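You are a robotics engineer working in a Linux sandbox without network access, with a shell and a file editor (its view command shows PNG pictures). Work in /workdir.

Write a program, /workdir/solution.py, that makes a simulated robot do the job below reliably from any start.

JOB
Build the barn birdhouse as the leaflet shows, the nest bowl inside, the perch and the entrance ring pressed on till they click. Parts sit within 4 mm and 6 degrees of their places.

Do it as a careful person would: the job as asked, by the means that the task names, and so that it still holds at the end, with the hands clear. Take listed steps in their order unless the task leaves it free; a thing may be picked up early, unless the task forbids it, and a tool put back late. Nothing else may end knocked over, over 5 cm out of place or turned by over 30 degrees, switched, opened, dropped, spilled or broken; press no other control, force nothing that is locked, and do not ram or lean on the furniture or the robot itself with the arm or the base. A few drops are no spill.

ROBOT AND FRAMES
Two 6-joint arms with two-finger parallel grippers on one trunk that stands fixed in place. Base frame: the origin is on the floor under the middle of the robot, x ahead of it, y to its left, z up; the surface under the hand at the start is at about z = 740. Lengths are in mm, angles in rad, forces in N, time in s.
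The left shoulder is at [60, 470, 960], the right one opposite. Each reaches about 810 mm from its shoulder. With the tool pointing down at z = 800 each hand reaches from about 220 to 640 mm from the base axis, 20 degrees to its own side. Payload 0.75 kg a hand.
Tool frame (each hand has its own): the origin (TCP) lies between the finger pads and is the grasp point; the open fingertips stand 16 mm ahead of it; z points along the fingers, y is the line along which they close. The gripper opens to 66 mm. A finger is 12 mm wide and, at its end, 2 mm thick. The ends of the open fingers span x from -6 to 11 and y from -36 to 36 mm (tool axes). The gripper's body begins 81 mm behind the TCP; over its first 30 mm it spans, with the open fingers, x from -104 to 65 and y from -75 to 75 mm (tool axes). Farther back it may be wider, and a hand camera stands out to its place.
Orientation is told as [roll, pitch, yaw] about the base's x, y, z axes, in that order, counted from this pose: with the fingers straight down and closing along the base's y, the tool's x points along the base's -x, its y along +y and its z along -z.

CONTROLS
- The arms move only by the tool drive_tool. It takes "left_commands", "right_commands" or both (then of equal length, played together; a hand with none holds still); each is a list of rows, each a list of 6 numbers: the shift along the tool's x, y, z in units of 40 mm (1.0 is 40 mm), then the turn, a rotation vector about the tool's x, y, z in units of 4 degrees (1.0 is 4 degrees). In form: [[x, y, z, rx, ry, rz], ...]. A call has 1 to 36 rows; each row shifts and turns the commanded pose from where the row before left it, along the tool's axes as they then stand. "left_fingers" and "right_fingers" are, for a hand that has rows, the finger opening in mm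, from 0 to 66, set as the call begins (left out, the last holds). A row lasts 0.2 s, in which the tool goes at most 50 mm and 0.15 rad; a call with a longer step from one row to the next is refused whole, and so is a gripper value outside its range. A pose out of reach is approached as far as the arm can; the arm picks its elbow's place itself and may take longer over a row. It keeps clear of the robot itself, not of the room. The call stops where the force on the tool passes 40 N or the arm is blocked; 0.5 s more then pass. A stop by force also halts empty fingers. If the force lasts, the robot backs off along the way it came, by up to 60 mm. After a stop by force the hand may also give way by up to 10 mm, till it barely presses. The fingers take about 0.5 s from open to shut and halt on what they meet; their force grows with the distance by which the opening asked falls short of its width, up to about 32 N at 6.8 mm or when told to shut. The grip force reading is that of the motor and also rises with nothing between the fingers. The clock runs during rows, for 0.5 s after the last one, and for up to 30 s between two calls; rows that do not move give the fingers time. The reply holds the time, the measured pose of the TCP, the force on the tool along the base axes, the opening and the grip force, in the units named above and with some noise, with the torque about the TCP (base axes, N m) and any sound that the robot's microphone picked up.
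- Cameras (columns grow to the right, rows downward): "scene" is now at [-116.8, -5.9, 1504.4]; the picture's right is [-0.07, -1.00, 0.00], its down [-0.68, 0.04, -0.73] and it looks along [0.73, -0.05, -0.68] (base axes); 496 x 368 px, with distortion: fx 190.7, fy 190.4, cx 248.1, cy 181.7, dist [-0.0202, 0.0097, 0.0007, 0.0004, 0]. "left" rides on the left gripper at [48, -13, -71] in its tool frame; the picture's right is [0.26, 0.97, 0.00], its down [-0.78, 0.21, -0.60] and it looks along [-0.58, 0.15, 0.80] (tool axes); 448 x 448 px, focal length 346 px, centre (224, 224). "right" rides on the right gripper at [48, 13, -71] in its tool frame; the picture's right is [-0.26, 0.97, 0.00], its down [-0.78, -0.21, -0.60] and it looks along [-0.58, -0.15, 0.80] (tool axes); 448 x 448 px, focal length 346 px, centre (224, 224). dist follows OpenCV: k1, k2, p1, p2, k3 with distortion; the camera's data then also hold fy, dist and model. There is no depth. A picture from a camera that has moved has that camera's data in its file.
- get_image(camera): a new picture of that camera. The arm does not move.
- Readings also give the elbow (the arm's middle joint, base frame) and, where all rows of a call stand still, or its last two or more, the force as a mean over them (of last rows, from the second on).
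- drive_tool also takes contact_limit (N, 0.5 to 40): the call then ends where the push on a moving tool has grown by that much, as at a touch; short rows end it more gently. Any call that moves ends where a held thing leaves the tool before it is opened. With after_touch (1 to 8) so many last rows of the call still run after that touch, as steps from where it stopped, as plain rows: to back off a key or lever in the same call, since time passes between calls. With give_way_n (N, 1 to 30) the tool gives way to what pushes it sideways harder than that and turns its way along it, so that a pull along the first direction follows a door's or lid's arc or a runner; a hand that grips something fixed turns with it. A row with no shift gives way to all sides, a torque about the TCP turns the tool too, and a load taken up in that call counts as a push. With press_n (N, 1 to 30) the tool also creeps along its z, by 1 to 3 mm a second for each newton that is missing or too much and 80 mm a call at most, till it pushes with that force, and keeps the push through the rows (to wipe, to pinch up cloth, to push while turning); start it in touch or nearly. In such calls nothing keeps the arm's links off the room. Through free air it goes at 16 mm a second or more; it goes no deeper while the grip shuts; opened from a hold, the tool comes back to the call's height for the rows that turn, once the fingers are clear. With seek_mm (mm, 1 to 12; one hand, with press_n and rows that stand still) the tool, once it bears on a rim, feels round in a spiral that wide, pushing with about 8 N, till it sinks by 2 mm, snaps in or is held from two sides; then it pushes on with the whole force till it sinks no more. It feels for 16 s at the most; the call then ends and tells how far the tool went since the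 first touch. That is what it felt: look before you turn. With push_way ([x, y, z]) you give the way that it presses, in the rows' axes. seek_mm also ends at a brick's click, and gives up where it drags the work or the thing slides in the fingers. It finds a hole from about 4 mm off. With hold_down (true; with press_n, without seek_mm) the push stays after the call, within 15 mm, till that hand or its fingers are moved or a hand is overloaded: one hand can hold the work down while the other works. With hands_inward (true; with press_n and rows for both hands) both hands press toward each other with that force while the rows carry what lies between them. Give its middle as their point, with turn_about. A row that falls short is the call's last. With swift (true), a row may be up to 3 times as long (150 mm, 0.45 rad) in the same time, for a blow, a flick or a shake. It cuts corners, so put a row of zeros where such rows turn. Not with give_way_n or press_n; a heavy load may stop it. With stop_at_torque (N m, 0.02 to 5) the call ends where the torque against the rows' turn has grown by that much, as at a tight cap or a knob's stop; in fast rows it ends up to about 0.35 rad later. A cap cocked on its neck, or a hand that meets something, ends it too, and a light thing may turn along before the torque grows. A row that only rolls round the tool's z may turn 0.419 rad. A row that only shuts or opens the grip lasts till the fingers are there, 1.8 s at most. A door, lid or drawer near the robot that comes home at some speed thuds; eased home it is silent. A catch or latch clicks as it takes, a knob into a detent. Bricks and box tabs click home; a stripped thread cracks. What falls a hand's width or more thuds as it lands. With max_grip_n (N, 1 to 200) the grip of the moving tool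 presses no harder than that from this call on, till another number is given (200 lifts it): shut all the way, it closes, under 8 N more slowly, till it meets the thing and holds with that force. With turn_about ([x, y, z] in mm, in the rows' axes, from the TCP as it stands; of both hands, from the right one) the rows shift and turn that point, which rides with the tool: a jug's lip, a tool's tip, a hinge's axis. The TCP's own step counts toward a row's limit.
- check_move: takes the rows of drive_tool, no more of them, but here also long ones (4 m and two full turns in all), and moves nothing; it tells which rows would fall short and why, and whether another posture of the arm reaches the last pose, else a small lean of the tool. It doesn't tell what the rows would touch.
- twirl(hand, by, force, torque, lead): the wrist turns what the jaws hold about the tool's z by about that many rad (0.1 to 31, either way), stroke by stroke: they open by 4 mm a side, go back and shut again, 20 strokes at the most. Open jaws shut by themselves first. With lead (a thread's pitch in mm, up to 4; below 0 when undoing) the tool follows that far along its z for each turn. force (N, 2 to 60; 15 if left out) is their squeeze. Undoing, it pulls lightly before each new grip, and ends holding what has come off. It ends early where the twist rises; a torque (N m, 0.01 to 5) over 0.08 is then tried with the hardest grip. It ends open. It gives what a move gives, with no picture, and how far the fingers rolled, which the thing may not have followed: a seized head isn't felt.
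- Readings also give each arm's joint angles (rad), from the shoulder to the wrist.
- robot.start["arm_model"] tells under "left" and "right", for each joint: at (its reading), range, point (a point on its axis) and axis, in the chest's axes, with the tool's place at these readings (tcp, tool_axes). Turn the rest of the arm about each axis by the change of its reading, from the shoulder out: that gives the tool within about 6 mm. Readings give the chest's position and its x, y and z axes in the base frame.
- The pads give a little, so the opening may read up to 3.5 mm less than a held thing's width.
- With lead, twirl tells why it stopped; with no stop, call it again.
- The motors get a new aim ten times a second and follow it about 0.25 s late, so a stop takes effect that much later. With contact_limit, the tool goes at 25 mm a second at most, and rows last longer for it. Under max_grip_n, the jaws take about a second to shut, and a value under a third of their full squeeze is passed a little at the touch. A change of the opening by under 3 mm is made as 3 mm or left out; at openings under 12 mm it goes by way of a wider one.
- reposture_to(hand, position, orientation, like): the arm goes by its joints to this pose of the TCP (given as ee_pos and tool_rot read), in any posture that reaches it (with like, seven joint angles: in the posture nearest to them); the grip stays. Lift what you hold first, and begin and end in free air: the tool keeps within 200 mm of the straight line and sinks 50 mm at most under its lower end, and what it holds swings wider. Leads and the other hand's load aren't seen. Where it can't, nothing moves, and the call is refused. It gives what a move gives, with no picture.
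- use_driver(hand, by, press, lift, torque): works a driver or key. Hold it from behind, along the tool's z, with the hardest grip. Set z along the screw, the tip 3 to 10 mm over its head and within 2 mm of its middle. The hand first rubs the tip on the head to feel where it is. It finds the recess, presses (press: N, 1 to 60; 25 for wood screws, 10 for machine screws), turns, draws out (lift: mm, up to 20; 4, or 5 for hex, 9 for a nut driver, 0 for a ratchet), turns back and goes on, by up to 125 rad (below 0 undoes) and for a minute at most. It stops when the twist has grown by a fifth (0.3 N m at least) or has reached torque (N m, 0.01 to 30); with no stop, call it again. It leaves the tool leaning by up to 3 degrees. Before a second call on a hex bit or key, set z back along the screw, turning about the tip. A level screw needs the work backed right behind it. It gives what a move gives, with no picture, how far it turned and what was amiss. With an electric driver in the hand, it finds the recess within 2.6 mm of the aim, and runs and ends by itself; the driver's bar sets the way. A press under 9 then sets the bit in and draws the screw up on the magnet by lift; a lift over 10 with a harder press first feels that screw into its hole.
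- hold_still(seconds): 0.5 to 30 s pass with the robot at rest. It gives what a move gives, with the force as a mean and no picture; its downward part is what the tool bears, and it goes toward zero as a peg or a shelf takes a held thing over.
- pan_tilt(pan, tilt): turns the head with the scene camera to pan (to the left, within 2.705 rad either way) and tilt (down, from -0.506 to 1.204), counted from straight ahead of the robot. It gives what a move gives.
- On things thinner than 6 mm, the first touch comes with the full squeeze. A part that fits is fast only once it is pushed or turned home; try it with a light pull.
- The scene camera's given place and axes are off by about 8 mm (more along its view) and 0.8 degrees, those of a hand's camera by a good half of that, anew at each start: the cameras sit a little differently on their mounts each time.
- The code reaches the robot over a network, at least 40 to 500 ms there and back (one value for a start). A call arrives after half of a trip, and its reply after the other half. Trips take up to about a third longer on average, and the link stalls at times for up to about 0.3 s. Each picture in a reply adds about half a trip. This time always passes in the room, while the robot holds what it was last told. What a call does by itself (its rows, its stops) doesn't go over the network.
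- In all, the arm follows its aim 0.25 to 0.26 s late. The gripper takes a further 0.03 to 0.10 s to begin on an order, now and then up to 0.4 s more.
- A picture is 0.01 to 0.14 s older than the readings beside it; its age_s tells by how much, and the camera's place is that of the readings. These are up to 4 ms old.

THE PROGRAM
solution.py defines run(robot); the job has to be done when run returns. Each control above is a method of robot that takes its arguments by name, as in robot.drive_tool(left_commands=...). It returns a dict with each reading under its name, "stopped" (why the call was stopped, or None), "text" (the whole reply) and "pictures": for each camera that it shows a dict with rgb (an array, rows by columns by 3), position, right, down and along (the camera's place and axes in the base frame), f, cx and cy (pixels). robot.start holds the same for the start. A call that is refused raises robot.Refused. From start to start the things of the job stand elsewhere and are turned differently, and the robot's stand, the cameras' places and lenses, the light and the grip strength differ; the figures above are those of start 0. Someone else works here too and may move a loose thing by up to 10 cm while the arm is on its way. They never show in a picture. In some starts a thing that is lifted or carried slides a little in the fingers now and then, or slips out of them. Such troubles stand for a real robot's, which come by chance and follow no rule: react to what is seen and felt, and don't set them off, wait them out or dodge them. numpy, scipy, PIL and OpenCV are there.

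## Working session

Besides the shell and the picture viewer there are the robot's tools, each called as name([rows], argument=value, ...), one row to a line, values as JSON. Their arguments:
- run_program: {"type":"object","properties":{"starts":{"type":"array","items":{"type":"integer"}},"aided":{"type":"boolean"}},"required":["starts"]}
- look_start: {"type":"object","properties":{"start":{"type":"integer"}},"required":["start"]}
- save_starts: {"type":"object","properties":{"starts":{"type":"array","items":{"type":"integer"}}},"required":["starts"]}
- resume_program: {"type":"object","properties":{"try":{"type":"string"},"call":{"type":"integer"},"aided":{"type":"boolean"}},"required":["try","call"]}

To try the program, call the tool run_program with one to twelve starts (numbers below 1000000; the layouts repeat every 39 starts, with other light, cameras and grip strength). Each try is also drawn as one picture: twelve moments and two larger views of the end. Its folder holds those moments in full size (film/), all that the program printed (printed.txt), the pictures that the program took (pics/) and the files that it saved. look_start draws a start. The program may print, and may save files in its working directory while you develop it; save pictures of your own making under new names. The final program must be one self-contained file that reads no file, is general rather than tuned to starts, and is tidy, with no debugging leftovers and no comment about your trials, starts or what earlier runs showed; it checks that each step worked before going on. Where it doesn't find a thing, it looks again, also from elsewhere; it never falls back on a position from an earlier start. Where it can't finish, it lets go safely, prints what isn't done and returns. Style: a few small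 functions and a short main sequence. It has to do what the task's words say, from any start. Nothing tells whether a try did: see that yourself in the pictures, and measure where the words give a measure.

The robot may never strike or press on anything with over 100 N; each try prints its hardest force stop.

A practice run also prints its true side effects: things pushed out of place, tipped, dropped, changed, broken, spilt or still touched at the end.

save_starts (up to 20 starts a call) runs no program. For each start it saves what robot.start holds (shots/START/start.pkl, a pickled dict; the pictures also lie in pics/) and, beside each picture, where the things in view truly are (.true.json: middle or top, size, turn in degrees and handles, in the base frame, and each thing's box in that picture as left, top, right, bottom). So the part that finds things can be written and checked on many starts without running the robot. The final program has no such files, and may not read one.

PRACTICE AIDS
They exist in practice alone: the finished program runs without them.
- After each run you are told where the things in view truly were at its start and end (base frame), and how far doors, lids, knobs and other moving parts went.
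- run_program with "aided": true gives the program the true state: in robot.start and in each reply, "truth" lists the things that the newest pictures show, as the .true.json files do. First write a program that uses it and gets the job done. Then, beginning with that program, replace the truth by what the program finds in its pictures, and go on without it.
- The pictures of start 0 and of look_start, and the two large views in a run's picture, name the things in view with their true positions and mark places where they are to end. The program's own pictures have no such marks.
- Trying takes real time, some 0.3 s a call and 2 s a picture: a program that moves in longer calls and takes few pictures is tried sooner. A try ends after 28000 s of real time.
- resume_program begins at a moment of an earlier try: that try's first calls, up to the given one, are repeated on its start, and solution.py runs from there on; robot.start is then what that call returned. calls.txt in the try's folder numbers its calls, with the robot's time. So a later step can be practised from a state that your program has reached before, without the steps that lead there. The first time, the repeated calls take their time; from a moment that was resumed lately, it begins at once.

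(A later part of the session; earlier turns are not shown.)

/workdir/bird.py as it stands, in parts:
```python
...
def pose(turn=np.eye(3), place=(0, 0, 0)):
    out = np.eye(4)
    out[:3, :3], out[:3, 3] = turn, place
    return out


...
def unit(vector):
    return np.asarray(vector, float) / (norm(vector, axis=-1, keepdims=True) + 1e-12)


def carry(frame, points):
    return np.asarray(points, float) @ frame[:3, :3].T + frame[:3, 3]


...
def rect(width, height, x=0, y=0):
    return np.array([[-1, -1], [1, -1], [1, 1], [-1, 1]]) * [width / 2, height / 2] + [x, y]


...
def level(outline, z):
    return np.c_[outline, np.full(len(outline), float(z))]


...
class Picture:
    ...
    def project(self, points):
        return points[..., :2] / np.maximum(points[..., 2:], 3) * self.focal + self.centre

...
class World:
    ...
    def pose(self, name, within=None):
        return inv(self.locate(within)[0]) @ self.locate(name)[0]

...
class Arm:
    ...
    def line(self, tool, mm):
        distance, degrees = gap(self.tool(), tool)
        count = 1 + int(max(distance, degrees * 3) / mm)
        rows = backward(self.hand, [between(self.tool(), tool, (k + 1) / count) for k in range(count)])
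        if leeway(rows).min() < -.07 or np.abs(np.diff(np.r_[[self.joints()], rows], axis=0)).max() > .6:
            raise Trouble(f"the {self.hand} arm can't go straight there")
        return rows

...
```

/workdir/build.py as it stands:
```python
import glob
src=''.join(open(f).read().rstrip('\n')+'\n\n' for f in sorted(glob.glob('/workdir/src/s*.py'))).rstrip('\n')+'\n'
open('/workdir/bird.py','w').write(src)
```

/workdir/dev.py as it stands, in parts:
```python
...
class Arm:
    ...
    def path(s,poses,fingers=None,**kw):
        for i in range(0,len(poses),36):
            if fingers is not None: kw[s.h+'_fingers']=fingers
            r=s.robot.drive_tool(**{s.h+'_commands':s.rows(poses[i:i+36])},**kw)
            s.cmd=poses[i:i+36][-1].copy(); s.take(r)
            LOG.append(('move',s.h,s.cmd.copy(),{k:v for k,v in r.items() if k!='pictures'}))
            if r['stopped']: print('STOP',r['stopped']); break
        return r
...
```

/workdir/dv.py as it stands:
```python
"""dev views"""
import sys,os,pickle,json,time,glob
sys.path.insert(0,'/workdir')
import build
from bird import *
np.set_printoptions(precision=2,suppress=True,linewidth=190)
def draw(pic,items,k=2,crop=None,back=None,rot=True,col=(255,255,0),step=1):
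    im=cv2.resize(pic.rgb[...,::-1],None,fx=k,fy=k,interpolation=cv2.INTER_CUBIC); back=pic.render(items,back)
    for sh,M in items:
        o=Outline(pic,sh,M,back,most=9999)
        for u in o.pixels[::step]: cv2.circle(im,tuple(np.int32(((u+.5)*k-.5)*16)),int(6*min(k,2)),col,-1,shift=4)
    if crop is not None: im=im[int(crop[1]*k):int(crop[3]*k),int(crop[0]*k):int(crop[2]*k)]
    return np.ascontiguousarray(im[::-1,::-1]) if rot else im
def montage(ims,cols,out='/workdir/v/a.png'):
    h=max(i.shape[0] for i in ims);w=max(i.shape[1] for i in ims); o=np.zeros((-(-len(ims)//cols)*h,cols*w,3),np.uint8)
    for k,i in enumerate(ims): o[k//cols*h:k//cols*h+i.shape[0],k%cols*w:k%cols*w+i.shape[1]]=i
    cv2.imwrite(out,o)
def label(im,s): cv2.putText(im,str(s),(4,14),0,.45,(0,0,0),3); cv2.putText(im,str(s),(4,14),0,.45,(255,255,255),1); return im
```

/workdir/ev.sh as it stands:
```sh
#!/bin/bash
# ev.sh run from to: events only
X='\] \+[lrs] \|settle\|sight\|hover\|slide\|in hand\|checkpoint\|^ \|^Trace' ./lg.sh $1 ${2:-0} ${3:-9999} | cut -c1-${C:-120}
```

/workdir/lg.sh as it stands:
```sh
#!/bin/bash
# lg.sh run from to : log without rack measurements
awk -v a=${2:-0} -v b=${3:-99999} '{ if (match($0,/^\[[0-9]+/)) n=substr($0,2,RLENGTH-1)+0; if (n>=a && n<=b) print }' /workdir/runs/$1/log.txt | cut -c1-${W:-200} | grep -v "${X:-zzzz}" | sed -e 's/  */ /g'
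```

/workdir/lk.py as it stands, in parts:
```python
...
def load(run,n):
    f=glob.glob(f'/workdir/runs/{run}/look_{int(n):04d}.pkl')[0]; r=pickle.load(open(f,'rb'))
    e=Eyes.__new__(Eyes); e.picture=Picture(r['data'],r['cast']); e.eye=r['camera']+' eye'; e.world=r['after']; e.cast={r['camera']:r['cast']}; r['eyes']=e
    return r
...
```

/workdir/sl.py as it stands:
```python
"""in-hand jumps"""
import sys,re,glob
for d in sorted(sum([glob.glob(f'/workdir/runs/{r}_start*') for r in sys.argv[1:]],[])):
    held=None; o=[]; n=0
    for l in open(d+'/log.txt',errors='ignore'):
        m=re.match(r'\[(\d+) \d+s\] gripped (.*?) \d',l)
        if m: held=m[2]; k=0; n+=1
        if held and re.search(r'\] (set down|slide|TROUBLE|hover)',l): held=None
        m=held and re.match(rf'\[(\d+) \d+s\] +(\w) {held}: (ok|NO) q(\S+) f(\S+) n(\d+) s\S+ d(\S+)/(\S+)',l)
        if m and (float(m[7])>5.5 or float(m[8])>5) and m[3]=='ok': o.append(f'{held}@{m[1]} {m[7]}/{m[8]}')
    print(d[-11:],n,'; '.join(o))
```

run_program(starts=[188,163,167,172,173,179,180,182,183,187,190,191])

```text
start 188: the program ran to its end; ended at 1808 s after 792 calls; force stops 0; side effects: none; picture: runs/033_start188/film.png
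truly, at the start (base frame, mm): birdhouse floor middle [479.0, -115.0, 759.0], turned 12.0 degrees; nest bowl middle [460.0, -277.0, 763.0], turned 116.0 degrees; front gable middle [668.0, 56.0, 820.0], turned -89.0 degrees; flower gable middle [670.0, 201.0, 820.0], turned -89.0 degrees; window wall middle [570.0, 196.0, 804.0], turned -89.0 degrees; roof panel middle [679.0, -379.0, 783.0], turned -103.0 degrees; window wall middle [572.0, 52.0, 804.0], turned -89.0 degrees; roof panel middle [609.0, -380.0, 783.0], turned -103.0 degrees; ridge beam middle [480.0, 155.0, 765.0], turned -164.0 degrees; cupola roof middle [393.0, 279.0, 757.0], turned 125.0 degrees; rooster vane middle [523.0, -328.0, 772.0], turned -89.0 degrees; entrance ring middle [474.0, -356.0, 752.0], turned 5.0 degrees; wooden perch middle [509.0, -528.0, 752.0], turned 5.0 degrees; birdhouse project board middle [545.0, -126.0, 749.0], turned -89.0 degrees
truly, at the end (base frame, mm): birdhouse floor middle [449.0, 12.0, 759.0], turned 0.0 degrees; front gable middle [449.0, -37.0, 833.0], turned 0.0 degrees; flower gable middle [449.0, 76.0, 833.0], turned 0.0 degrees; roof panel middle [406.0, 22.0, 890.0], turned -180.0 degrees; window wall middle [395.0, 22.0, 817.0], turned -90.0 degrees; roof panel middle [492.0, 22.0, 890.0], turned 0.0 degrees; ridge beam middle [449.0, 21.0, 910.0], turned -180.0 degrees; wooden cupola middle [449.0, 22.0, 936.0], turned 0.0 degrees; cupola roof middle [449.0, 22.0, 958.0], turned -180.0 degrees; rooster vane middle [450.0, 22.0, 984.0], turned 1.0 degrees
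ALL DONE []

start 163: the program ran to its end; ended at 1694 s after 792 calls; force stops 0; side effects: none; picture: runs/033_start163/film.png
truly, at the start (base frame, mm): birdhouse floor middle [470.0, -20.0, 759.0], turned -90.0 degrees; nest bowl middle [637.0, -71.0, 763.0], turned -101.0 degrees; front gable middle [625.0, 160.0, 820.0], turned -90.0 degrees; flower gable middle [630.0, 305.0, 820.0], turned -90.0 degrees; window wall middle [530.0, 302.0, 804.0], turned -90.0 degrees; roof panel middle [630.0, -275.0, 783.0], turned -158.0 degrees; window wall middle [530.0, 158.0, 804.0], turned -90.0 degrees; roof panel middle [560.0, -275.0, 783.0], turned -158.0 degrees; ridge beam middle [390.0, 183.0, 765.0], turned -44.0 degrees; wooden cupola middle [370.0, 372.0, 763.0], turned -118.0 degrees; cupola roof middle [333.0, 20.0, 758.0], turned 124.0 degrees; rooster vane middle [475.0, -222.0, 772.0], turned -90.0 degrees; entrance ring middle [333.0, -154.0, 752.0], turned -150.0 degrees; wooden perch middle [577.0, -386.0, 752.0], turned 162.0 degrees; birdhouse project board middle [500.0, -20.0, 749.0], turned -90.0 degrees
truly, at the end (base frame, mm): birdhouse floor middle [405.0, 6.0, 759.0], turned 0.0 degrees; front gable middle [404.0, -43.0, 833.0], turned 0.0 degrees; flower gable middle [405.0, 70.0, 833.0], turned 0.0 degrees; roof panel middle [361.0, 16.0, 890.0], turned 180.0 degrees; window wall middle [351.0, 17.0, 817.0], turned -90.0 degrees; roof panel middle [448.0, 16.0, 890.0], turned 0.0 degrees; ridge beam middle [404.0, 16.0, 910.0], turned 0.0 degrees; wooden cupola middle [404.0, 16.0, 936.0], turned 0.0 degrees; cupola roof middle [404.0, 16.0, 958.0], turned 0.0 degrees; rooster vane middle [405.0,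 16.0, 984.0], turned 0.0 degrees
floor: the floor is not where it was
ALL DONE []

start 167: the program ran to its end; ended at 1437 s after 694 calls; force stops 0; side effects: none; picture: runs/033_start167/film.png
truly, at the start (base frame, mm): birdhouse floor middle [417.0, 81.0, 759.0], turned 90.0 degrees; nest bowl middle [627.0, -89.0, 763.0], turned 69.0 degrees; front gable middle [625.0, 210.0, 820.0], turned -90.0 degrees; flower gable middle [630.0, 355.0, 820.0], turned -90.0 degrees; window wall middle [530.0, 352.0, 804.0], turned -90.0 degrees; roof panel middle [630.0, -225.0, 783.0], turned -60.0 degrees; window wall middle [530.0, 208.0, 804.0], turned -90.0 degrees; roof panel middle [560.0, -225.0, 783.0], turned -60.0 degrees; ridge beam middle [353.0, 256.0, 765.0], turned -143.0 degrees; wooden cupola middle [505.0, 455.0, 757.0], turned -122.0 degrees; cupola roof middle [485.0, 289.0, 758.0], turned 114.0 degrees; rooster vane middle [475.0, -172.0, 772.0], turned -90.0 degrees; entrance ring middle [341.0, -259.0, 752.0], turned 107.0 degrees; wooden perch middle [511.0, -276.0, 752.0], turned -113.0 degrees; birdhouse project board middle [500.0, 30.0, 749.0], turned -90.0 degrees
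truly, at the end (base frame, mm): birdhouse floor middle [406.0, 3.0, 759.0], turned 0.0 degrees; front gable middle [406.0, -46.0, 833.0], turned 0.0 degrees; flower gable middle [407.0, 67.0, 833.0], turned 0.0 degrees; roof panel middle [363.0, 13.0, 890.0], turned 180.0 degrees; window wall middle [352.0, 14.0, 817.0], turned -90.0 degrees; roof panel middle [449.0, 12.0, 890.0], turned 0.0 degrees; ridge beam middle [406.0, 14.0, 910.0], turned 0.0 degrees; wooden cupola middle [406.0, 14.0, 936.0], turned -91.0 degrees; cupola roof middle [406.0, 14.0, 958.0], turned -1.0 degrees; rooster vane middle [407.0, 14.0, 984.0], turned -1.0 degrees
ring: there is no room to press the ring on
second panel: the second panel sticks
ALL DONE []

start 172: the program ran to its end; ended at 848 s after 391 calls; force stops 0; side effects: none; picture: runs/033_start172/film.png
truly, at the start (base frame, mm): birdhouse floor middle [420.0, -20.0, 759.0], turned -90.0 degrees; nest bowl middle [585.0, 37.0, 763.0], turned -97.0 degrees; front gable middle [575.0, 160.0, 820.0], turned -90.0 degrees; flower gable middle [580.0, 305.0, 820.0], turned -90.0 degrees; window wall middle [480.0, 302.0, 804.0], turned -90.0 degrees; roof panel middle [580.0, -275.0, 783.0], turned -161.0 degrees; window wall middle [480.0, 158.0, 804.0], turned -90.0 degrees; roof panel middle [510.0, -275.0, 783.0], turned -161.0 degrees; ridge beam middle [446.0, 162.0, 765.0], turned -174.0 degrees; wooden cupola middle [312.0, 325.0, 763.0], turned 14.0 degrees; cupola roof middle [303.0, 222.0, 758.0], turned -147.0 degrees; rooster vane middle [425.0, -222.0, 772.0], turned -90.0 degrees; entrance ring middle [353.0, -296.0, 752.0], turned 144.0 degrees; wooden perch middle [341.0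, -385.0, 752.0], turned -173.0 degrees; birdhouse project board middle [450.0, -20.0, 749.0], turned -90.0 degrees
truly, at the end (base frame, mm): birdhouse floor middle [359.0, 4.0, 759.0], turned 0.0 degrees; nest bowl middle [359.0, 15.0, 775.0], turned -155.0 degrees; front gable middle [360.0, -44.0, 833.0], turned 0.0 degrees; flower gable middle [359.0, 69.0, 833.0], turned 0.0 degrees; window wall middle [413.0, 15.0, 817.0], turned -90.0 degrees; roof panel middle [581.0, -275.0, 783.0], turned -1.0 degrees; window wall middle [305.0, 14.0, 817.0], turned -90.0 degrees; roof panel middle [511.0, -275.0, 783.0], turned -1.0 degrees; ridge beam middle [447.0, 162.0, 765.0], turned -174.0 degrees; wooden cupola middle [313.0, 325.0, 763.0], turned 14.0 degrees; cupola roof middle [304.0, 222.0, 758.0], turned -147.0 degrees; rooster vane middle [426.0, -222.0, 772.0], turned -90.0 degrees; entrance ring middle [354.0, -296.0, 752.0], turned 144.0 degrees; wooden perch middle [360.0, -63.0, 817.0], turned 0.0 degrees
perch: the perch did not click
perch: the perch did not click
perch: the perch did not click
perch: the perch did not click
perch: the perch did not click
perch: the perch did not click
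FAILED Trouble('the perch did not click')

start 173: the program ran to its end; ended at 1308 s after 644 calls; force stops 0; side effects: none; picture: runs/033_start173/film.png
truly, at the start (base frame, mm): birdhouse floor middle [492.0, -18.0, 759.0], turned 70.0 degrees; nest bowl middle [340.0, -130.0, 763.0], turned -90.0 degrees; front gable middle [575.0, 210.0, 820.0], turned -90.0 degrees; flower gable middle [580.0, 355.0, 820.0], turned -90.0 degrees; window wall middle [480.0, 352.0, 804.0], turned -90.0 degrees; roof panel middle [580.0, -225.0, 783.0], turned -178.0 degrees; window wall middle [480.0, 208.0, 804.0], turned -90.0 degrees; roof panel middle [510.0, -225.0, 783.0], turned -178.0 degrees; ridge beam middle [390.0, 280.0, 765.0], turned 0.0 degrees; wooden cupola middle [353.0, 335.0, 763.0], turned -90.0 degrees; cupola roof middle [302.0, 40.0, 758.0], turned 58.0 degrees; rooster vane middle [425.0, -171.0, 772.0], turned -90.0 degrees; entrance ring middle [306.0, -239.0, 752.0], turned 41.0 degrees; wooden perch middle [469.0, -358.0, 752.0], turned 45.0 degrees; birdhouse project board middle [450.0, 30.0, 749.0], turned -90.0 degrees
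truly, at the end (base frame, mm): birdhouse floor middle [356.0, 3.0, 759.0], turned -1.0 degrees; front gable middle [356.0, -45.0, 833.0], turned -1.0 degrees; flower gable middle [357.0, 67.0, 833.0], turned -1.0 degrees; roof panel middle [313.0, 13.0, 890.0], turned 179.0 degrees; window wall middle [302.0, 14.0, 817.0], turned -91.0 degrees; roof panel middle [399.0, 12.0, 890.0], turned -1.0 degrees; ridge beam middle [356.0, 13.0, 910.0], turned 179.0 degrees; wooden cupola middle [356.0, 14.0, 936.0], turned 0.0 degrees; cupola roof middle [357.0, 14.0, 958.0], turned 0.0 degrees; rooster vane middle [358.0, 14.0, 984.0], turned 0.0 degrees
bowl: the bowl is not where it was
ALL DONE []

start 179: the program ran to its end; ended at 1713 s after 691 calls; force stops 0; side effects: none; picture: runs/033_start179/film.png
truly, at the start (base frame, mm): birdhouse floor middle [571.0, 44.0, 759.0], turned -80.0 degrees; nest bowl middle [408.0, -149.0, 763.0], turned 77.0 degrees; front gable middle [625.0, 210.0, 820.0], turned -90.0 degrees; flower gable middle [630.0, 355.0, 820.0], turned -90.0 degrees; window wall middle [530.0, 352.0, 804.0], turned -90.0 degrees; roof panel middle [630.0, -225.0, 783.0], turned -173.0 degrees; window wall middle [530.0, 208.0, 804.0], turned -90.0 degrees; roof panel middle [560.0, -225.0, 783.0], turned -173.0 degrees; ridge beam middle [424.0, 230.0, 765.0], turned 86.0 degrees; wooden cupola middle [452.0, 384.0, 763.0], turned -121.0 degrees; cupola roof middle [372.0, 158.0, 758.0], turned 18.0 degrees; rooster vane middle [475.0, -171.0, 772.0], turned -90.0 degrees; entrance ring middle [390.0, -220.0, 752.0], turned -90.0 degrees; wooden perch middle [384.0, -346.0, 752.0], turned -41.0 degrees; birdhouse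 project board middle [500.0, 30.0, 749.0], turned -90.0 degrees
truly, at the end (base frame, mm): birdhouse floor middle [402.0, -2.0, 759.0], turned 0.0 degrees; front gable middle [402.0, -51.0, 833.0], turned 0.0 degrees; flower gable middle [402.0, 62.0, 833.0], turned 0.0 degrees; roof panel middle [359.0, 8.0, 890.0], turned -180.0 degrees; window wall middle [348.0, 8.0, 817.0], turned -90.0 degrees; roof panel middle [445.0, 8.0, 890.0], turned 0.0 degrees; ridge beam middle [402.0, 10.0, 910.0], turned 0.0 degrees; wooden cupola middle [403.0, 10.0, 936.0], turned -90.0 degrees; cupola roof middle [403.0, 10.0, 958.0], turned 0.0 degrees; rooster vane middle [405.0, 10.0, 984.0], turned 0.0 degrees
vane: the vane sticks
ALL DONE []

start 180: the program ran to its end; ended at 1487 s after 728 calls; force stops 1, the hardest at 58 N; side effects: none; picture: runs/033_start180/film.png
truly, at the start (base frame, mm): birdhouse floor middle [420.0, 30.0, 759.0], turned -90.0 degrees; nest bowl middle [370.0, -94.0, 763.0], turned 87.0 degrees; front gable middle [575.0, 210.0, 820.0], turned -90.0 degrees; flower gable middle [580.0, 355.0, 820.0], turned -90.0 degrees; window wall middle [480.0, 352.0, 804.0], turned -90.0 degrees; roof panel middle [580.0, -225.0, 783.0], turned -160.0 degrees; window wall middle [480.0, 208.0, 804.0], turned -90.0 degrees; roof panel middle [510.0, -225.0, 783.0], turned -160.0 degrees; ridge beam middle [418.0, 214.0, 765.0], turned 165.0 degrees; wooden cupola middle [435.0, 380.0, 763.0], turned -153.0 degrees; cupola roof middle [340.0, 237.0, 758.0], turned 30.0 degrees; rooster vane middle [425.0, -171.0, 772.0], turned -90.0 degrees; entrance ring middle [288.0, -255.0, 752.0], turned -67.0 degrees; wooden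 perch middle [378.0, -273.0, 752.0], turned -180.0 degrees; birdhouse project board middle [450.0, 30.0, 749.0], turned -90.0 degrees
truly, at the end (base frame, mm): birdhouse floor middle [353.0, -3.0, 759.0], turned 0.0 degrees; front gable middle [353.0, -52.0, 833.0], turned 0.0 degrees; flower gable middle [353.0, 61.0, 833.0], turned 0.0 degrees; roof panel middle [310.0, 7.0, 890.0], turned 180.0 degrees; window wall middle [299.0, 7.0, 817.0], turned -90.0 degrees; roof panel middle [396.0, 7.0, 890.0], turned 0.0 degrees; ridge beam middle [353.0, 8.0, 910.0], turned 180.0 degrees; wooden cupola middle [353.0, 8.0, 936.0], turned -90.0 degrees; cupola roof middle [353.0, 8.0, 958.0], turned 178.0 degrees; rooster vane middle [355.0, 8.0, 984.0], turned -2.0 degrees
ring: the ring did not click
ring: the ring did not click
ALL DONE []

start 182: the program ran to its end; ended at 1318 s after 580 calls; force stops 1, the hardest at 40 N; side effects: none; picture: runs/033_start182/film.png
truly, at the start (base frame, mm): birdhouse floor middle [420.0, 30.0, 759.0], turned -90.0 degrees; nest bowl middle [340.0, -130.0, 763.0], turned -90.0 degrees; front gable middle [575.0, 210.0, 820.0], turned -90.0 degrees; flower gable middle [580.0, 355.0, 820.0], turned -90.0 degrees; window wall middle [480.0, 352.0, 804.0], turned -90.0 degrees; roof panel middle [580.0, -225.0, 783.0], turned -159.0 degrees; window wall middle [480.0, 208.0, 804.0], turned -90.0 degrees; roof panel middle [510.0, -225.0, 783.0], turned -159.0 degrees; ridge beam middle [401.0, 217.0, 765.0], turned 169.0 degrees; wooden cupola middle [387.0, 400.0, 763.0], turned -150.0 degrees; cupola roof middle [432.0, 333.0, 758.0], turned -101.0 degrees; rooster vane middle [425.0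, -172.0, 772.0], turned -90.0 degrees; entrance ring middle [284.0, -249.0, 752.0], turned 86.0 degrees; wooden perch middle [377.0, -310.0, 752.0], turned -46.0 degrees; birdhouse project board middle [450.0, 30.0, 749.0], turned -90.0 degrees
truly, at the end (base frame, mm): birdhouse floor middle [355.0, -4.0, 759.0], turned 0.0 degrees; front gable middle [355.0, -53.0, 833.0], turned 0.0 degrees; flower gable middle [354.0, 61.0, 833.0], turned 0.0 degrees; roof panel middle [312.0, 6.0, 890.0], turned -180.0 degrees; window wall middle [301.0, 5.0, 817.0], turned -90.0 degrees; roof panel middle [398.0, 7.0, 890.0], turned 1.0 degrees; ridge beam middle [355.0, 7.0, 910.0], turned -179.0 degrees; wooden cupola middle [355.0, 7.0, 936.0], turned -89.0 degrees; cupola roof middle [355.0, 7.0, 958.0], turned 0.0 degrees; rooster vane middle [356.0, 7.0, 984.0], turned 0.0 degrees
ALL DONE []

start 183: the program ran to its end; ended at 2380 s after 1007 calls; force stops 0; side effects: none; picture: runs/033_start183/film.png
truly, at the start (base frame, mm): birdhouse floor middle [555.0, -19.0, 759.0], turned 11.0 degrees; nest bowl middle [405.0, -140.0, 763.0], turned 169.0 degrees; front gable middle [625.0, 160.0, 820.0], turned -90.0 degrees; flower gable middle [630.0, 305.0, 820.0], turned -90.0 degrees; window wall middle [530.0, 302.0, 804.0], turned -90.0 degrees; roof panel middle [630.0, -275.0, 783.0], turned -173.0 degrees; window wall middle [530.0, 158.0, 804.0], turned -90.0 degrees; roof panel middle [560.0, -275.0, 783.0], turned -173.0 degrees; ridge beam middle [428.0, 197.0, 765.0], turned 168.0 degrees; wooden cupola middle [438.0, 313.0, 763.0], turned 73.0 degrees; rooster vane middle [475.0, -221.0, 772.0], turned -90.0 degrees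; entrance ring middle [325.0, -9.0, 751.0], turned 170.0 degrees; wooden perch middle [367.0, -321.0, 752.0], turned -10.0 degrees; birdhouse project board middle [500.0, -20.0, 749.0], turned -90.0 degrees
truly, at the end (base frame, mm): birdhouse floor middle [390.0, 16.0, 759.0], turned 4.0 degrees; front gable middle [394.0, -33.0, 833.0], turned 4.0 degrees; flower gable middle [386.0, 80.0, 833.0], turned 4.0 degrees; roof panel middle [347.0, 23.0, 890.0], turned -176.0 degrees; window wall middle [336.0, 23.0, 817.0], turned -86.0 degrees; roof panel middle [433.0, 29.0, 890.0], turned 4.0 degrees; ridge beam middle [390.0, 28.0, 910.0], turned -176.0 degrees; wooden cupola middle [390.0, 27.0, 936.0], turned -175.0 degrees; cupola roof middle [390.0, 27.0, 958.0], turned -175.0 degrees; rooster vane middle [392.0, 27.0, 984.0], turned 5.0 degrees
perch: the perch does not go in
perch: the perch does not go in
ALL DONE []

start 187: the program ran to its end; ended at 1742 s after 859 calls; force stops 0; side effects: none; picture: runs/033_start187/film.png
truly, at the start (base frame, mm): birdhouse floor middle [523.0, -56.0, 759.0], turned 8.0 degrees; nest bowl middle [390.0, -180.0, 763.0], turned -90.0 degrees; front gable middle [625.0, 160.0, 820.0], turned -90.0 degrees; flower gable middle [630.0, 305.0, 820.0], turned -90.0 degrees; window wall middle [530.0, 302.0, 804.0], turned -90.0 degrees; roof panel middle [630.0, -275.0, 783.0], turned -175.0 degrees; window wall middle [530.0, 158.0, 804.0], turned -90.0 degrees; roof panel middle [560.0, -275.0, 783.0], turned -175.0 degrees; ridge beam middle [355.0, 197.0, 765.0], turned -138.0 degrees; wooden cupola middle [405.0, 307.0, 763.0], turned -89.0 degrees; cupola roof middle [366.0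, 35.0, 758.0], turned 113.0 degrees; rooster vane middle [475.0, -222.0, 772.0], turned -90.0 degrees; entrance ring middle [324.0, -280.0, 751.0], turned 73.0 degrees; wooden perch middle [490.0, -401.0, 752.0], turned -155.0 degrees; birdhouse project board middle [500.0, -20.0, 749.0], turned -90.0 degrees
truly, at the end (base frame, mm): birdhouse floor middle [387.0, 1.0, 759.0], turned 2.0 degrees; front gable middle [389.0, -47.0, 833.0], turned 2.0 degrees; flower gable middle [385.0, 66.0, 833.0], turned 2.0 degrees; roof panel middle [344.0, 10.0, 890.0], turned -178.0 degrees; window wall middle [333.0, 10.0, 817.0], turned -88.0 degrees; roof panel middle [430.0, 13.0, 890.0], turned 2.0 degrees; ridge beam middle [387.0, 12.0, 910.0], turned -178.0 degrees; wooden cupola middle [387.0, 12.0, 936.0], turned 2.0 degrees; cupola roof middle [388.0, 12.0, 958.0], turned -176.0 degrees; rooster vane middle [389.0, 12.0, 984.0], turned 4.0 degrees
floor: the right arm was stopped
floor: the floor is not where it was
first panel: the first panel sticks
ALL DONE []

start 190: the program ran to its end; ended at 1127 s after 489 calls; force stops 0; side effects: none; picture: runs/033_start190/film.png
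truly, at the start (base frame, mm): birdhouse floor middle [420.0, -120.0, 759.0], turned -90.0 degrees; nest bowl middle [590.0, -188.0, 763.0], turned -74.0 degrees; front gable middle [575.0, 60.0, 820.0], turned -90.0 degrees; flower gable middle [580.0, 205.0, 820.0], turned -90.0 degrees; window wall middle [480.0, 202.0, 804.0], turned -90.0 degrees; roof panel middle [580.0, -375.0, 783.0], turned -160.0 degrees; window wall middle [480.0, 58.0, 804.0], turned -90.0 degrees; roof panel middle [510.0, -375.0, 783.0], turned -160.0 degrees; ridge beam middle [282.0, -40.0, 765.0], turned 167.0 degrees; wooden cupola middle [414.0, 275.0, 763.0], turned 67.0 degrees; cupola roof middle [289.0, 138.0, 758.0], turned 154.0 degrees; rooster vane middle [425.0, -322.0, 772.0], turned -90.0 degrees; entrance ring middle [467.0, -387.0, 752.0], turned -5.0 degrees; wooden perch middle [439.0, -475.0, 752.0], turned 121.0 degrees; birdhouse project board middle [450.0, -120.0, 749.0], turned -90.0 degrees
truly, at the end (base frame, mm): birdhouse floor middle [352.0, 2.0, 759.0], turned 0.0 degrees; nest bowl middle [353.0, 12.0, 775.0], turned 38.0 degrees; front gable middle [352.0, -47.0, 833.0], turned 0.0 degrees; flower gable middle [352.0, 66.0, 833.0], turned 1.0 degrees; window wall middle [406.0, 12.0, 817.0], turned -90.0 degrees; roof panel middle [581.0, -375.0, 783.0], turned 180.0 degrees; window wall middle [298.0, 12.0, 817.0], turned -90.0 degrees; roof panel middle [539.0, -390.0, 762.0], turned 180.0 degrees; ridge beam middle [352.0, 12.0, 910.0], turned 0.0 degrees; wooden cupola middle [414.0, 275.0, 763.0], turned 67.0 degrees; cupola roof middle [293.0, 143.0, 758.0], turned 164.0 degrees; rooster vane middle [425.0, -322.0, 772.0], turned -90.0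 degrees; entrance ring middle [352.0, -52.0, 860.0], turned 0.0 degrees; wooden perch middle [352.0, -64.0, 818.0], turned 0.0 degrees
first panel: the first panel is not where it was
first panel: the first panel is not where it was
first panel: the first panel is not where it was
first panel: the first panel is not where it was
first panel: the first panel is not where it was
first panel: the first panel is not where it was
FAILED Lost('the first panel is not where it was')

start 191: the program ran to its end; ended at 1355 s after 627 calls; force stops 0; side effects: none; picture: runs/033_start191/film.png
truly, at the start (base frame, mm): birdhouse floor middle [403.0, 16.0, 759.0], turned 10.0 degrees; nest bowl middle [417.0, -152.0, 763.0], turned 92.0 degrees; front gable middle [625.0, 160.0, 820.0], turned -90.0 degrees; flower gable middle [630.0, 305.0, 820.0], turned -90.0 degrees; window wall middle [530.0, 302.0, 804.0], turned -90.0 degrees; roof panel middle [630.0, -275.0, 783.0], turned -34.0 degrees; window wall middle [530.0, 158.0, 804.0], turned -90.0 degrees; roof panel middle [560.0, -275.0, 783.0], turned -34.0 degrees; ridge beam middle [437.0, 256.0, 765.0], turned 0.0 degrees; wooden cupola middle [508.0, 391.0, 761.0], turned -178.0 degrees; cupola roof middle [355.0, 348.0, 758.0], turned -79.0 degrees; rooster vane middle [475.0, -222.0, 772.0], turned -90.0 degrees; entrance ring middle [336.0, -331.0, 752.0], turned 31.0 degrees; wooden perch middle [447.0, -400.0, 752.0], turned -106.0 degrees; birdhouse project board middle [500.0, -20.0, 749.0], turned -90.0 degrees
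truly, at the end (base frame, mm): birdhouse floor middle [387.0, 9.0, 759.0], turned 2.0 degrees; front gable middle [389.0, -40.0, 833.0], turned 2.0 degrees; flower gable middle [384.0, 73.0, 833.0], turned 2.0 degrees; roof panel middle [344.0, 17.0, 890.0], turned -178.0 degrees; window wall middle [333.0, 17.0, 817.0], turned -88.0 degrees; roof panel middle [430.0, 21.0, 890.0], turned 2.0 degrees; ridge beam middle [386.0, 19.0, 910.0], turned 2.0 degrees; wooden cupola middle [386.0, 19.0, 936.0], turned 3.0 degrees; cupola roof middle [386.0, 19.0, 958.0], turned 3.0 degrees; rooster vane middle [387.0, 19.0, 984.0], turned 3.0 degrees
cupola: the cupola is not where it was
ALL DONE []
```

```bash
cd /workdir; ./ev.sh 033_start172 300 999 | cut -c1-170 | head -60; echo; ./lg.sh 033_start190 425 470 | grep -v "settle\|NO q0.00" | cut -c1-200 | head -60
```

```text
[305 673s] gripped perch 11.5 [ 0.13 0.25 -0.22 0.25 0.12 -0.14]
[315 699s] hampered? 1.4 12.7 0.3
[339 729s] off perch 2.3 3.6
[339 729s] pinching (np.float64(3.0), 1, 'right')
[351 767s] clinch right [ 0.26 -0. -0.97] 65.5 0.2 [ 2.62 -1.52 -4.03 1.39 0.66 0.35]
[353 772s] TROUBLE the perch did not click
[353 772s] off perch 2.4 3.6
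[353 772s] pinching (np.float64(-1.0), 1, 'right')
[359 782s] clinch right [ 0.26 -0. -0.97] 65.5 0.0 [-3.46 -4.35 -4.14 0.82 0.02 -0.33]
[361 787s] TROUBLE the perch did not click
[361 787s] off perch 2.4 3.6
[361 787s] pinching (np.float64(-1.0), 1, 'right')
[366 795s] clinch right [ 0.26 -0. -0.97] 65.5 0.0 [ 3.54 -2.67 -6.8 2.07 1.13 0.31]
[368 800s] TROUBLE the perch did not click
[368 800s] off perch 2.4 3.6
[368 800s] pinching (np.float64(-1.0), 1, 'right')
[373 808s] clinch right [ 0.26 -0. -0.97] 65.5 0.1 [ 0.27 -5.1 -6.77 0.59 0.19 -0.39]
[375 812s] TROUBLE the perch did not click
[375 812s] off perch 2.4 3.6
[375 812s] pinching (np.float64(-1.0), 1, 'right')
[380 821s] clinch right [ 0.26 -0. -0.97] 65.5 0.0 [ 2.41 -3.39 -6.41 0.81 0.38 0.13]
[382 826s] TROUBLE the perch did not click
[382 826s] off perch 2.4 3.6
[382 826s] pinching (np.float64(-1.0), 1, 'right')
[387 834s] clinch right [ 0.26 -0. -0.97] 65.5 0.1 [ 1.24 -4.94 -6.96 0.95 0.48 -0.51]
[389 838s] TROUBLE the perch did not click
[389 838s] Traceback (most recent call last):
bird.Trouble: the perch did not click


[425 945s] l floor: ok q0.50 f0.60 n63 s2.8 d0.5/0.1
[425 945s] l flower gable: ok q0.51 f0.59 n177 s2.3 d0.5/0.0
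[427 949s] nudging 12.0
[429 954s] r floor: ok q0.85 f0.80 n109 s4.0 d0.5/0.2
[429 954s] r front gable: ok q0.84 f0.80 n238 s2.0 d0.4/0.1
[432 961s] nudge left [-1.54 -2.51 0.29] [-1.05 -2.22 0.23]
[433 963s] nudge right [-0.81 -0.99 -1.27] [-0.46 -0.84 -1.03]
[435 967s] off beam 0.0 0.0
[435 967s] == checkpoint beam
[435 967s] plan first panel right 2.3 z [-0.87 0. -0.5 ]
[438 978s] r first panel: ok q0.83 f0.74 n129 s3.8 d0.8/0.6
[440 980s] r first panel: ok q0.76 f0.65 n135 s1.4 d0.3/0.3
[443 985s] gripped first panel 7.0 [ 0.59 0.7 0.28 0.17 0.54 -0.3 ]
[445 988s] r first panel: ok q0.67 f0.65 n144 s1.3 d3.4/1.5
[445 988s] in hand first panel 7.0 [-1.68 -0.41 1.91 -0.7 -1.59 -0.73]
[446 991s] !! drive_tool stopped in row 5 (right hand): the held thing left the tool; the commanded pose is now the measured one None time: 990.6 | left_ee_pos: [246.7, 423.7, 1059.6] | left_tool_ro
[450 1006s] l floor: ok q0.38 f0.44 n199 s0.8 d0.4/0.2
[450 1006s] l flower gable: ok q0.48 f0.62 n146 s1.3 d0.6/0.5
[450 1006s] l front gable: ok q0.67 f0.66 n104 s0.9 d0.4/0.5
[450 1006s] l far wall: NO q0.56 f0.82 n10 s0.2 d0.0/0.1
[450 1006s] l near wall: ok q0.42 f0.51 n136 s1.2 d0.5/0.5
[450 1006s] l beam: ok q0.71 f0.73 n253 s2.1 d1.7/0.6
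[450 1006s] l first panel: NO q0.04 f0.04 n209 s0.4 d0.4/0.4
[451 1006s] r flower gable: ok q0.61 f0.50 n20 s0.9 d0.1/0.1
[451 1006s] r front gable: ok q0.86 f0.87 n78 s0.8 d0.1/0.2
[451 1006s] r far wall: ok q0.34 f0.53 n290 s1.0 d0.4/0.1
[451 1006s] r first panel: NO q0.03 f0.04 n131 s1.3 d2.2/1.9
[451 1006s] sight [ 1.75 -4.4 25.01 -0.71 -0.71 -0.63] 0
[451 1006s] TROUBLE the first panel is not where it was
[456 1021s] r first panel: NO q0.17 f0.38 n307 s2.1 d2.2/2.3
[458 1028s] r first panel: NO q0.23 f0.54 n281 s2.0 d2.4/1.9
[460 1034s] r first panel: NO q0.22 f0.53 n316 s1.8 d1.6/2.3
[460 1034s] TROUBLE the first panel is not where it was
[462 1040s] r first panel: NO q0.18 f0.39 n305 s1.8 d2.1/1.8
[464 1047s] r first panel: NO q0.22 f0.48 n316 s2.2 d2.5/2.3
[467 1057s] r first panel: NO q0.26 f0.61 n314 s1.9 d1.5/2.4
[467 1057s] TROUBLE the first panel is not where it was
[469 1062s] r first panel: NO q0.17 f0.37 n305 s1.6 d2.1/1.4
```

```bash
cd /workdir && grep "left the tool" runs/033*/log.txt | cut -c1-140; grep -h "clinch right" runs/033*/log.txt | grep -v 65.5 | cut -c1-140; python sl.py 033; python lk.py 033_start190 445 456! 458! 460! c=2
```

```text
runs/033_start187/log.txt:[98 299s]   !! drive_tool stopped in row 5 (right hand): the held thing left the tool; the commanded pose is now t
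runs/033_start190/log.txt:[446 991s]   !! drive_tool stopped in row 5 (right hand): the held thing left the tool; the commanded pose is now 
[505 1109s] clinch right [ 0.26 -0.   -0.97] 43.0 snap 29.3 [ 1.07 -0.08 -1.18  0.35  0.27 -0.21]
[311 700s] clinch right [ 0.26 -0.   -0.97] 43.1 snap 26.2 [ 0.23 -0.11 -3.03  0.38 -0.01 -0.13]
[347 708s] clinch right [ 0.26 -0.   -0.97] 43.1 snap 26.7 [ 0.57 -0.23 -2.42  0.19  0.15 -0.08]
[348 915s] clinch right [ 0.26 -0.   -0.97] 43.0 snap 31.7 [ 0.08  0.12 -2.6   0.01  0.23 -0.11]
[337 709s] clinch right [ 0.26 -0.   -0.97] 43.2 snap 26.6 [ 0.5  -0.6  -2.99  0.88  0.4  -0.05]
[323 750s] clinch right [ 0.26 -0.   -0.97] 43.1 snap 25.0 [ 0.45 -1.08 -2.93  0.09  0.15 -0.4 ]
[631 1483s] clinch right [ 0.26 -0.   -0.97] 43.0 snap 26.5 [ 0.93 -0.48 -2.26  0.24  0.26 -0.21]
[448 961s] clinch right [ 0.26 -0.   -0.97] 43.0 snap 31.5 [ 0.16 -0.49 -2.01  1.45  0.82  0.21]
[439 1014s] clinch right [ 0.26 -0.   -0.97] 43.0 snap 27.7 [ 0.32  0.13 -1.32  0.7   0.49 -0.25]
[343 762s] clinch right [ 0.26 -0.   -0.97] 42.9 snap 31.7 [ 0.79  0.5  -1.27  0.88  0.36 -0.07]
[350 759s] clinch right [ 0.26 -0.   -0.97] 43.0 snap 28.3 [ 0.58  0.37 -2.63  0.04  0.03 -0.12]
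33_start163 16 far wall@180 12.3/3.4; far wall@183 8.2/2.1; near wall@238 9.8/3.7
33_start167 14 front gable@226 6.2/3.7
33_start172 7 
33_start173 15 
33_start179 15 flower gable@210 20.7/12.6; flower gable@214 15.9/17.8; vane@588 3.5/5.7
33_start180 16 
33_start182 14 
33_start183 16 
33_start187 18 second panel@640 25.2/5.3
33_start188 17 first panel@534 6.5/4.6; first panel@537 7.9/4.5
33_start190 12 
33_start191 15 
```

View /workdir/v/a.png

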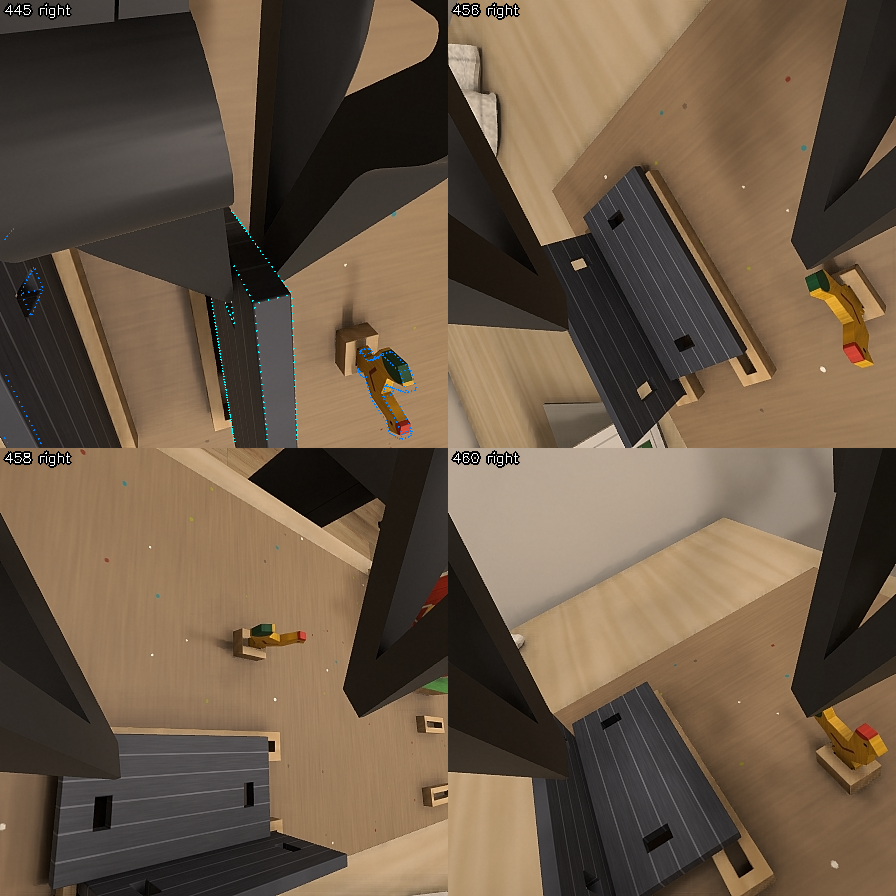

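```bash
cd /workdir && ./lg.sh 033_start172 338 360 | grep -v "NO q0.00" | cut -c1-150 | head -40; awk '$1>=343 && $1<=353' runs/033_start172/moves.txt | cut -c1-170; cat dv.py; ls runs/033_start172/film runs/033_start172/look_03[1-4]*
```

```text
[338 729s] l floor: ok q0.63 f0.70 n214 s0.7 d0.1/0.1
[338 729s] l front gable: ok q0.50 f0.48 n331 s0.4 d0.1/0.2
[338 729s] l far wall: ok q0.53 f0.63 n119 s1.7 d0.6/0.6
[338 729s] l near wall: ok q0.62 f0.57 n261 s0.6 d0.2/0.1
[338 729s] l flower gable: ok q0.61 f0.68 n99 s0.4 d0.1/0.2
[338 729s] l perch: ok q0.59 f0.70 n52 s3.7 d2.0/4.6
[339 729s] r floor: ok q0.65 f0.62 n262 s2.7 d0.3/0.3
[339 729s] r front gable: ok q0.67 f0.78 n211 s2.1 d0.5/0.2
[339 729s] r perch: ok q0.46 f0.69 n48 s3.2 d1.7/0.9
[339 729s] sight [ 0.43 0.04 -6.67 3.24 -1.49 0.66] 6.5
[339 729s] off perch 2.3 3.6
[339 729s] pinching (np.float64(3.0), 1, 'right')
[343 752s] r floor: ok q0.55 f0.58 n194 s1.6 d0.4/0.4
[343 752s] r front gable: ok q0.66 f0.60 n227 s3.5 d0.5/0.4
[345 758s] settle 1 [ 3.27 2.78 4.15 1.47 -0.72 0.04] -14.2
[346 759s] settle 1 [ 3.56 2.05 4.25 1.68 -0.93 -0.33] -18.4
[347 760s] settle 0 [ 2.91 3. 4.52 0.72 -0.58 -0.26] -7.5
[348 762s] settle 1 [ 2.91 1.29 4.13 1.1 -0.67 -0.35] -14.7
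[349 764s] settle 1 [ 3.29 1.45 4.01 1.6 -0.93 -0.21] -18.9
[350 765s] settle 0 [ 2.09 1.3 4.45 0.48 -0.3 -0.05] -9.2
[351 767s] settle 1 [ 2.74 1.74 4.08 1.39 -0.66 -0.35] -16.2
[351 767s] clinch right [ 0.26 -0. -0.97] 65.5 0.2 [ 2.62 -1.52 -4.03 1.39 0.66 0.35]
[353 772s] TROUBLE the perch did not click
[353 772s] off perch 2.4 3.6
[353 772s] pinching (np.float64(-1.0), 1, 'right')
[355 773s] r floor: ok q0.55 f0.56 n297 s1.7 d0.4/0.4
[355 773s] r front gable: ok q0.69 f0.67 n238 s2.8 d0.5/0.4
[357 779s] settle 1 [-2.81 5.97 4.23 1.87 -0.54 0.92] -15.6
[358 781s] settle 1 [-2.68 4.64 4.17 2.1 -0.75 0.34] -21.2
[359 782s] settle 0 [-3.46 4.52 4.14 0.82 -0.02 0.33] -8.4
[359 782s] clinch right [ 0.26 -0. -0.97] 65.5 0.0 [-3.46 -4.35 -4.14 0.82 0.02 -0.33]
344 755.9 drive_tool right 15 [353.7 -68.3 833.3] F [-3. -2.  8.] w 65.5 q [1.015, 0.779, 1.314, -0.233, 0.954, -1.966]
345 757.6 drive_tool right 5 [354.7 -65.1 833.1] F [ 0.  5. 11.] w 65.5 q [1.013, 0.773, 1.325, -0.226, 0.92, -1.972]
346 759.3 drive_tool right 5 [355.  -65.9 833.2] F [ 0.  5. 11.] w 65.5 q [1.012, 0.769, 1.333, -0.23, 0.911, -1.963]
347 760.4 drive_tool right 2 [354.1 -64.7 833.4] F [-5. -7. 11.] w 65.5 q [1.016, 0.78, 1.311, -0.228, 0.941, -1.964]
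348 762.3 drive_tool right 5 [354.3 -66.5 833. ] F [ 2.  6. 14.] w 65.5 q [1.013, 0.773, 1.326, -0.228, 0.926, -1.963]
349 764.0 drive_tool right 5 [354.8 -66.5 832.9] F [ 2.  5. 14.] w 65.5 q [1.012, 0.769, 1.335, -0.231, 0.911, -1.964]
350 765.1 drive_tool right 2 [353.3 -66.3 833.2] F [-4. -8. 16.] w 65.5 q [1.015, 0.778, 1.314, -0.225, 0.945, -1.971]
351 766.9 drive_tool right 5 [354.2 -66.1 832.9] F [ 1.  4. 18.] w 65.5 q [1.013, 0.771, 1.329, -0.226, 0.919, -1.965]
352 768.4 drive_tool right 4 [354.3 -65.9 833. ] F [ 3.  5. 16.] w 65.5 q [1.012, 0.771, 1.33, -0.225, 0.917, -1.966]
353 771.5 drive_tool right 12 [322.3 -72.2 893. ] F [-0. -0. -5.] w 65.5 q [1.062, 0.665, 1.286, -0.195, 1.157, -1.984]
"""dev views"""
import sys,os,pickle,json,time,glob
sys.path.insert(0,'/workdir')
import build
from bird import *
np.set_printoptions(precision=2,suppress=True,linewidth=190)
def draw(pic,items,k=2,crop=None,back=None,rot=True,col=(255,255,0),step=1):
    im=cv2.resize(pic.rgb[...,::-1],None,fx=k,fy=k,interpolation=cv2.INTER_CUBIC); back=pic.render(items,back)
    for sh,M in items:
        o=Outline(pic,sh,M,back,most=9999)
        for u in o.pixels[::step]: cv2.circle(im,tuple(np.int32(((u+.5)*k-.5)*16)),int(6*min(k,2)),col,-1,shift=4)
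    if crop is not None: im=im[int(crop[1]*k):int(crop[3]*k),int(crop[0]*k):int(crop[2]*k)]
    return np.ascontiguousarray(im[::-1,::-1]) if rot else im
def montage(ims,cols,out='/workdir/v/a.png'):
    h=max(i.shape[0] for i in ims);w=max(i.shape[1] for i in ims); o=np.zeros((-(-len(ims)//cols)*h,cols*w,3),np.uint8)
    for k,i in enumerate(ims): o[k//cols*h:k//cols*h+i.shape[0],k%cols*w:k%cols*w+i.shape[1]]=i
    cv2.imwrite(out,o)
def label(im,s): cv2.putText(im,str(s),(4,14),0,.45,(0,0,0),3); cv2.putText(im,str(s),(4,14),0,.45,(255,255,255),1); return im
runs/033_start172/look_0311.pkl
runs/033_start172/look_0312.pkl
runs/033_start172/look_0316.pkl
runs/033_start172/look_0317.pkl
runs/033_start172/look_0323.pkl
runs/033_start172/look_0324.pkl
runs/033_start172/look_0326.pkl
runs/033_start172/look_0327.pkl
runs/033_start172/look_0331.pkl
runs/033_start172/look_0332.pkl
runs/033_start172/look_0334.pkl
runs/033_start172/look_0335.pkl
runs/033_start172/look_0338.pkl
runs/033_start172/look_0339.pkl
runs/033_start172/look_0343.pkl

runs/033_start172/film:
00_0s.png
01_25s.png
02_65s.png
03_116s.png
04_157s.png
05_208s.png
06_273s.png
07_338s.png
08_417s.png
09_582s.png
10_723s.png
11_848s.png
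```

```bash
cd /workdir && cat > t20.py <<'EOF'
from lk import *
ims=[]
for run,n in [a.split(':') for a in sys.argv[1:]]:
    r=load(run,n); e=r['eyes']; w=r['after']; pic=e.picture
    im=cv2.resize((255*(pic.rgb[...,::-1]/255.)**.55).astype(np.uint8),None,fx=1.5,fy=1.5,interpolation=cv2.INTER_CUBIC)
    for hand in HANDS:
        if hand==r['camera']: continue
        M=w.pose(hand,e.eye)
        def ln(a,b,c):
            p=carry(M,np.array([a,b],float))
            if (p[:,2]>5).all(): u=pic.project(p)*1.5; cv2.line(im,tuple(u[0].astype(int).tolist()),tuple(u[1].astype(int).tolist()),c,1,cv2.LINE_AA)
        for z,c in ((-74,(0,255,255)),(-81,(0,255,0))):
            q=level(rect(40,150),z)
            for a,b in zip(q,np.roll(q,1,0)): ln(a,b,c)
        s=-13 if hand=='left' else 13
        ln((48,s,-71),(48,s,-61),(0,0,255)); ln((48,-s,-71),(48,-s,-61),(255,0,0))
    ims.append(label(np.ascontiguousarray(im if r['camera']=='scene' else im[::-1,::-1]),f'{run} {n}'))
montage(ims,2)
EOF
python - <<'EOF'
import sys; sys.path.insert(0,'/workdir')
from lk import *
out=[]
for run in ('033_start172','033_start182','033_start191'):
  for f in sorted(glob.glob(f'/workdir/runs/{run}/look_*.pkl')):
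    r=pickle.load(open(f,'rb'))
    if r['camera']=='scene': continue
    w=r['after']; M=w.pose(OTHER[r['camera']],r['camera']+' eye'); p=carry(M,(25,0,-75))
    if p[2]>60 and np.abs(p[:2]/p[2]).max()<.45 and p[2]<330: out.append((run,r['n'],p.round(0),unit(inv(M)[:3,3]-(25,0,-75)).round(1)))
for o in out[::max(1,len(out)//30)]: print(*o)
EOF
```

```text
033_start172 323 [-70.  13. 168.] [ 0.2 -1.   0.1]
033_start172 326 [-75.  11. 169.] [ 0.2 -1.   0.1]
033_start172 331 [-69.  15. 167.] [ 0.2 -1.   0.1]
033_start172 334 [-67.  17. 171.] [ 0.2 -1.   0.1]
033_start182 296 [-70.  10. 171.] [ 0.2 -1.   0.1]
033_start182 299 [-75.  10. 173.] [ 0.2 -1.   0.1]
033_start182 305 [-69.  11. 171.] [ 0.2 -1.   0.1]
033_start182 308 [-66.  13. 175.] [ 0.2 -1.   0.1]
033_start182 344 [-68. -73. 163.] [ 0.5 -0.8  0.2]
033_start182 349 [-63. -62. 165.] [ 0.5 -0.8  0.2]
033_start182 396 [ 67.   5. 177.] [0.8 0.5 0.3]
033_start182 497 [ 75.   1. 178.] [0.8 0.5 0.3]
033_start182 500 [ 69.  -1. 178.] [0.8 0.5 0.3]
033_start182 533 [ 81.   3. 184.] [0.8 0.5 0.4]
033_start191 311 [-76.  11. 170.] [ 0.2 -1.   0.1]
033_start191 320 [-75.  11. 170.] [ 0.2 -1.   0.1]
033_start191 331 [-72.  15. 170.] [ 0.2 -1.   0.1]
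033_start191 334 [-70.  16. 173.] [ 0.2 -1.   0.1]
033_start191 413 [ 72.  -1. 188.] [0.8 0.5 0.4]
033_start191 416 [ 73.  -3. 190.] [0.8 0.5 0.4]
033_start191 541 [ 79.  -2. 187.] [0.8 0.5 0.4]
033_start191 544 [ 75.  -5. 189.] [0.8 0.5 0.4]
033_start191 578 [ 80.   2. 183.] [0.8 0.5 0.4]
```

```bash
cd /workdir && python t20.py 033_start182:296 033_start182:344 033_start182:396 033_start191:578
```

```text
(no output)
```

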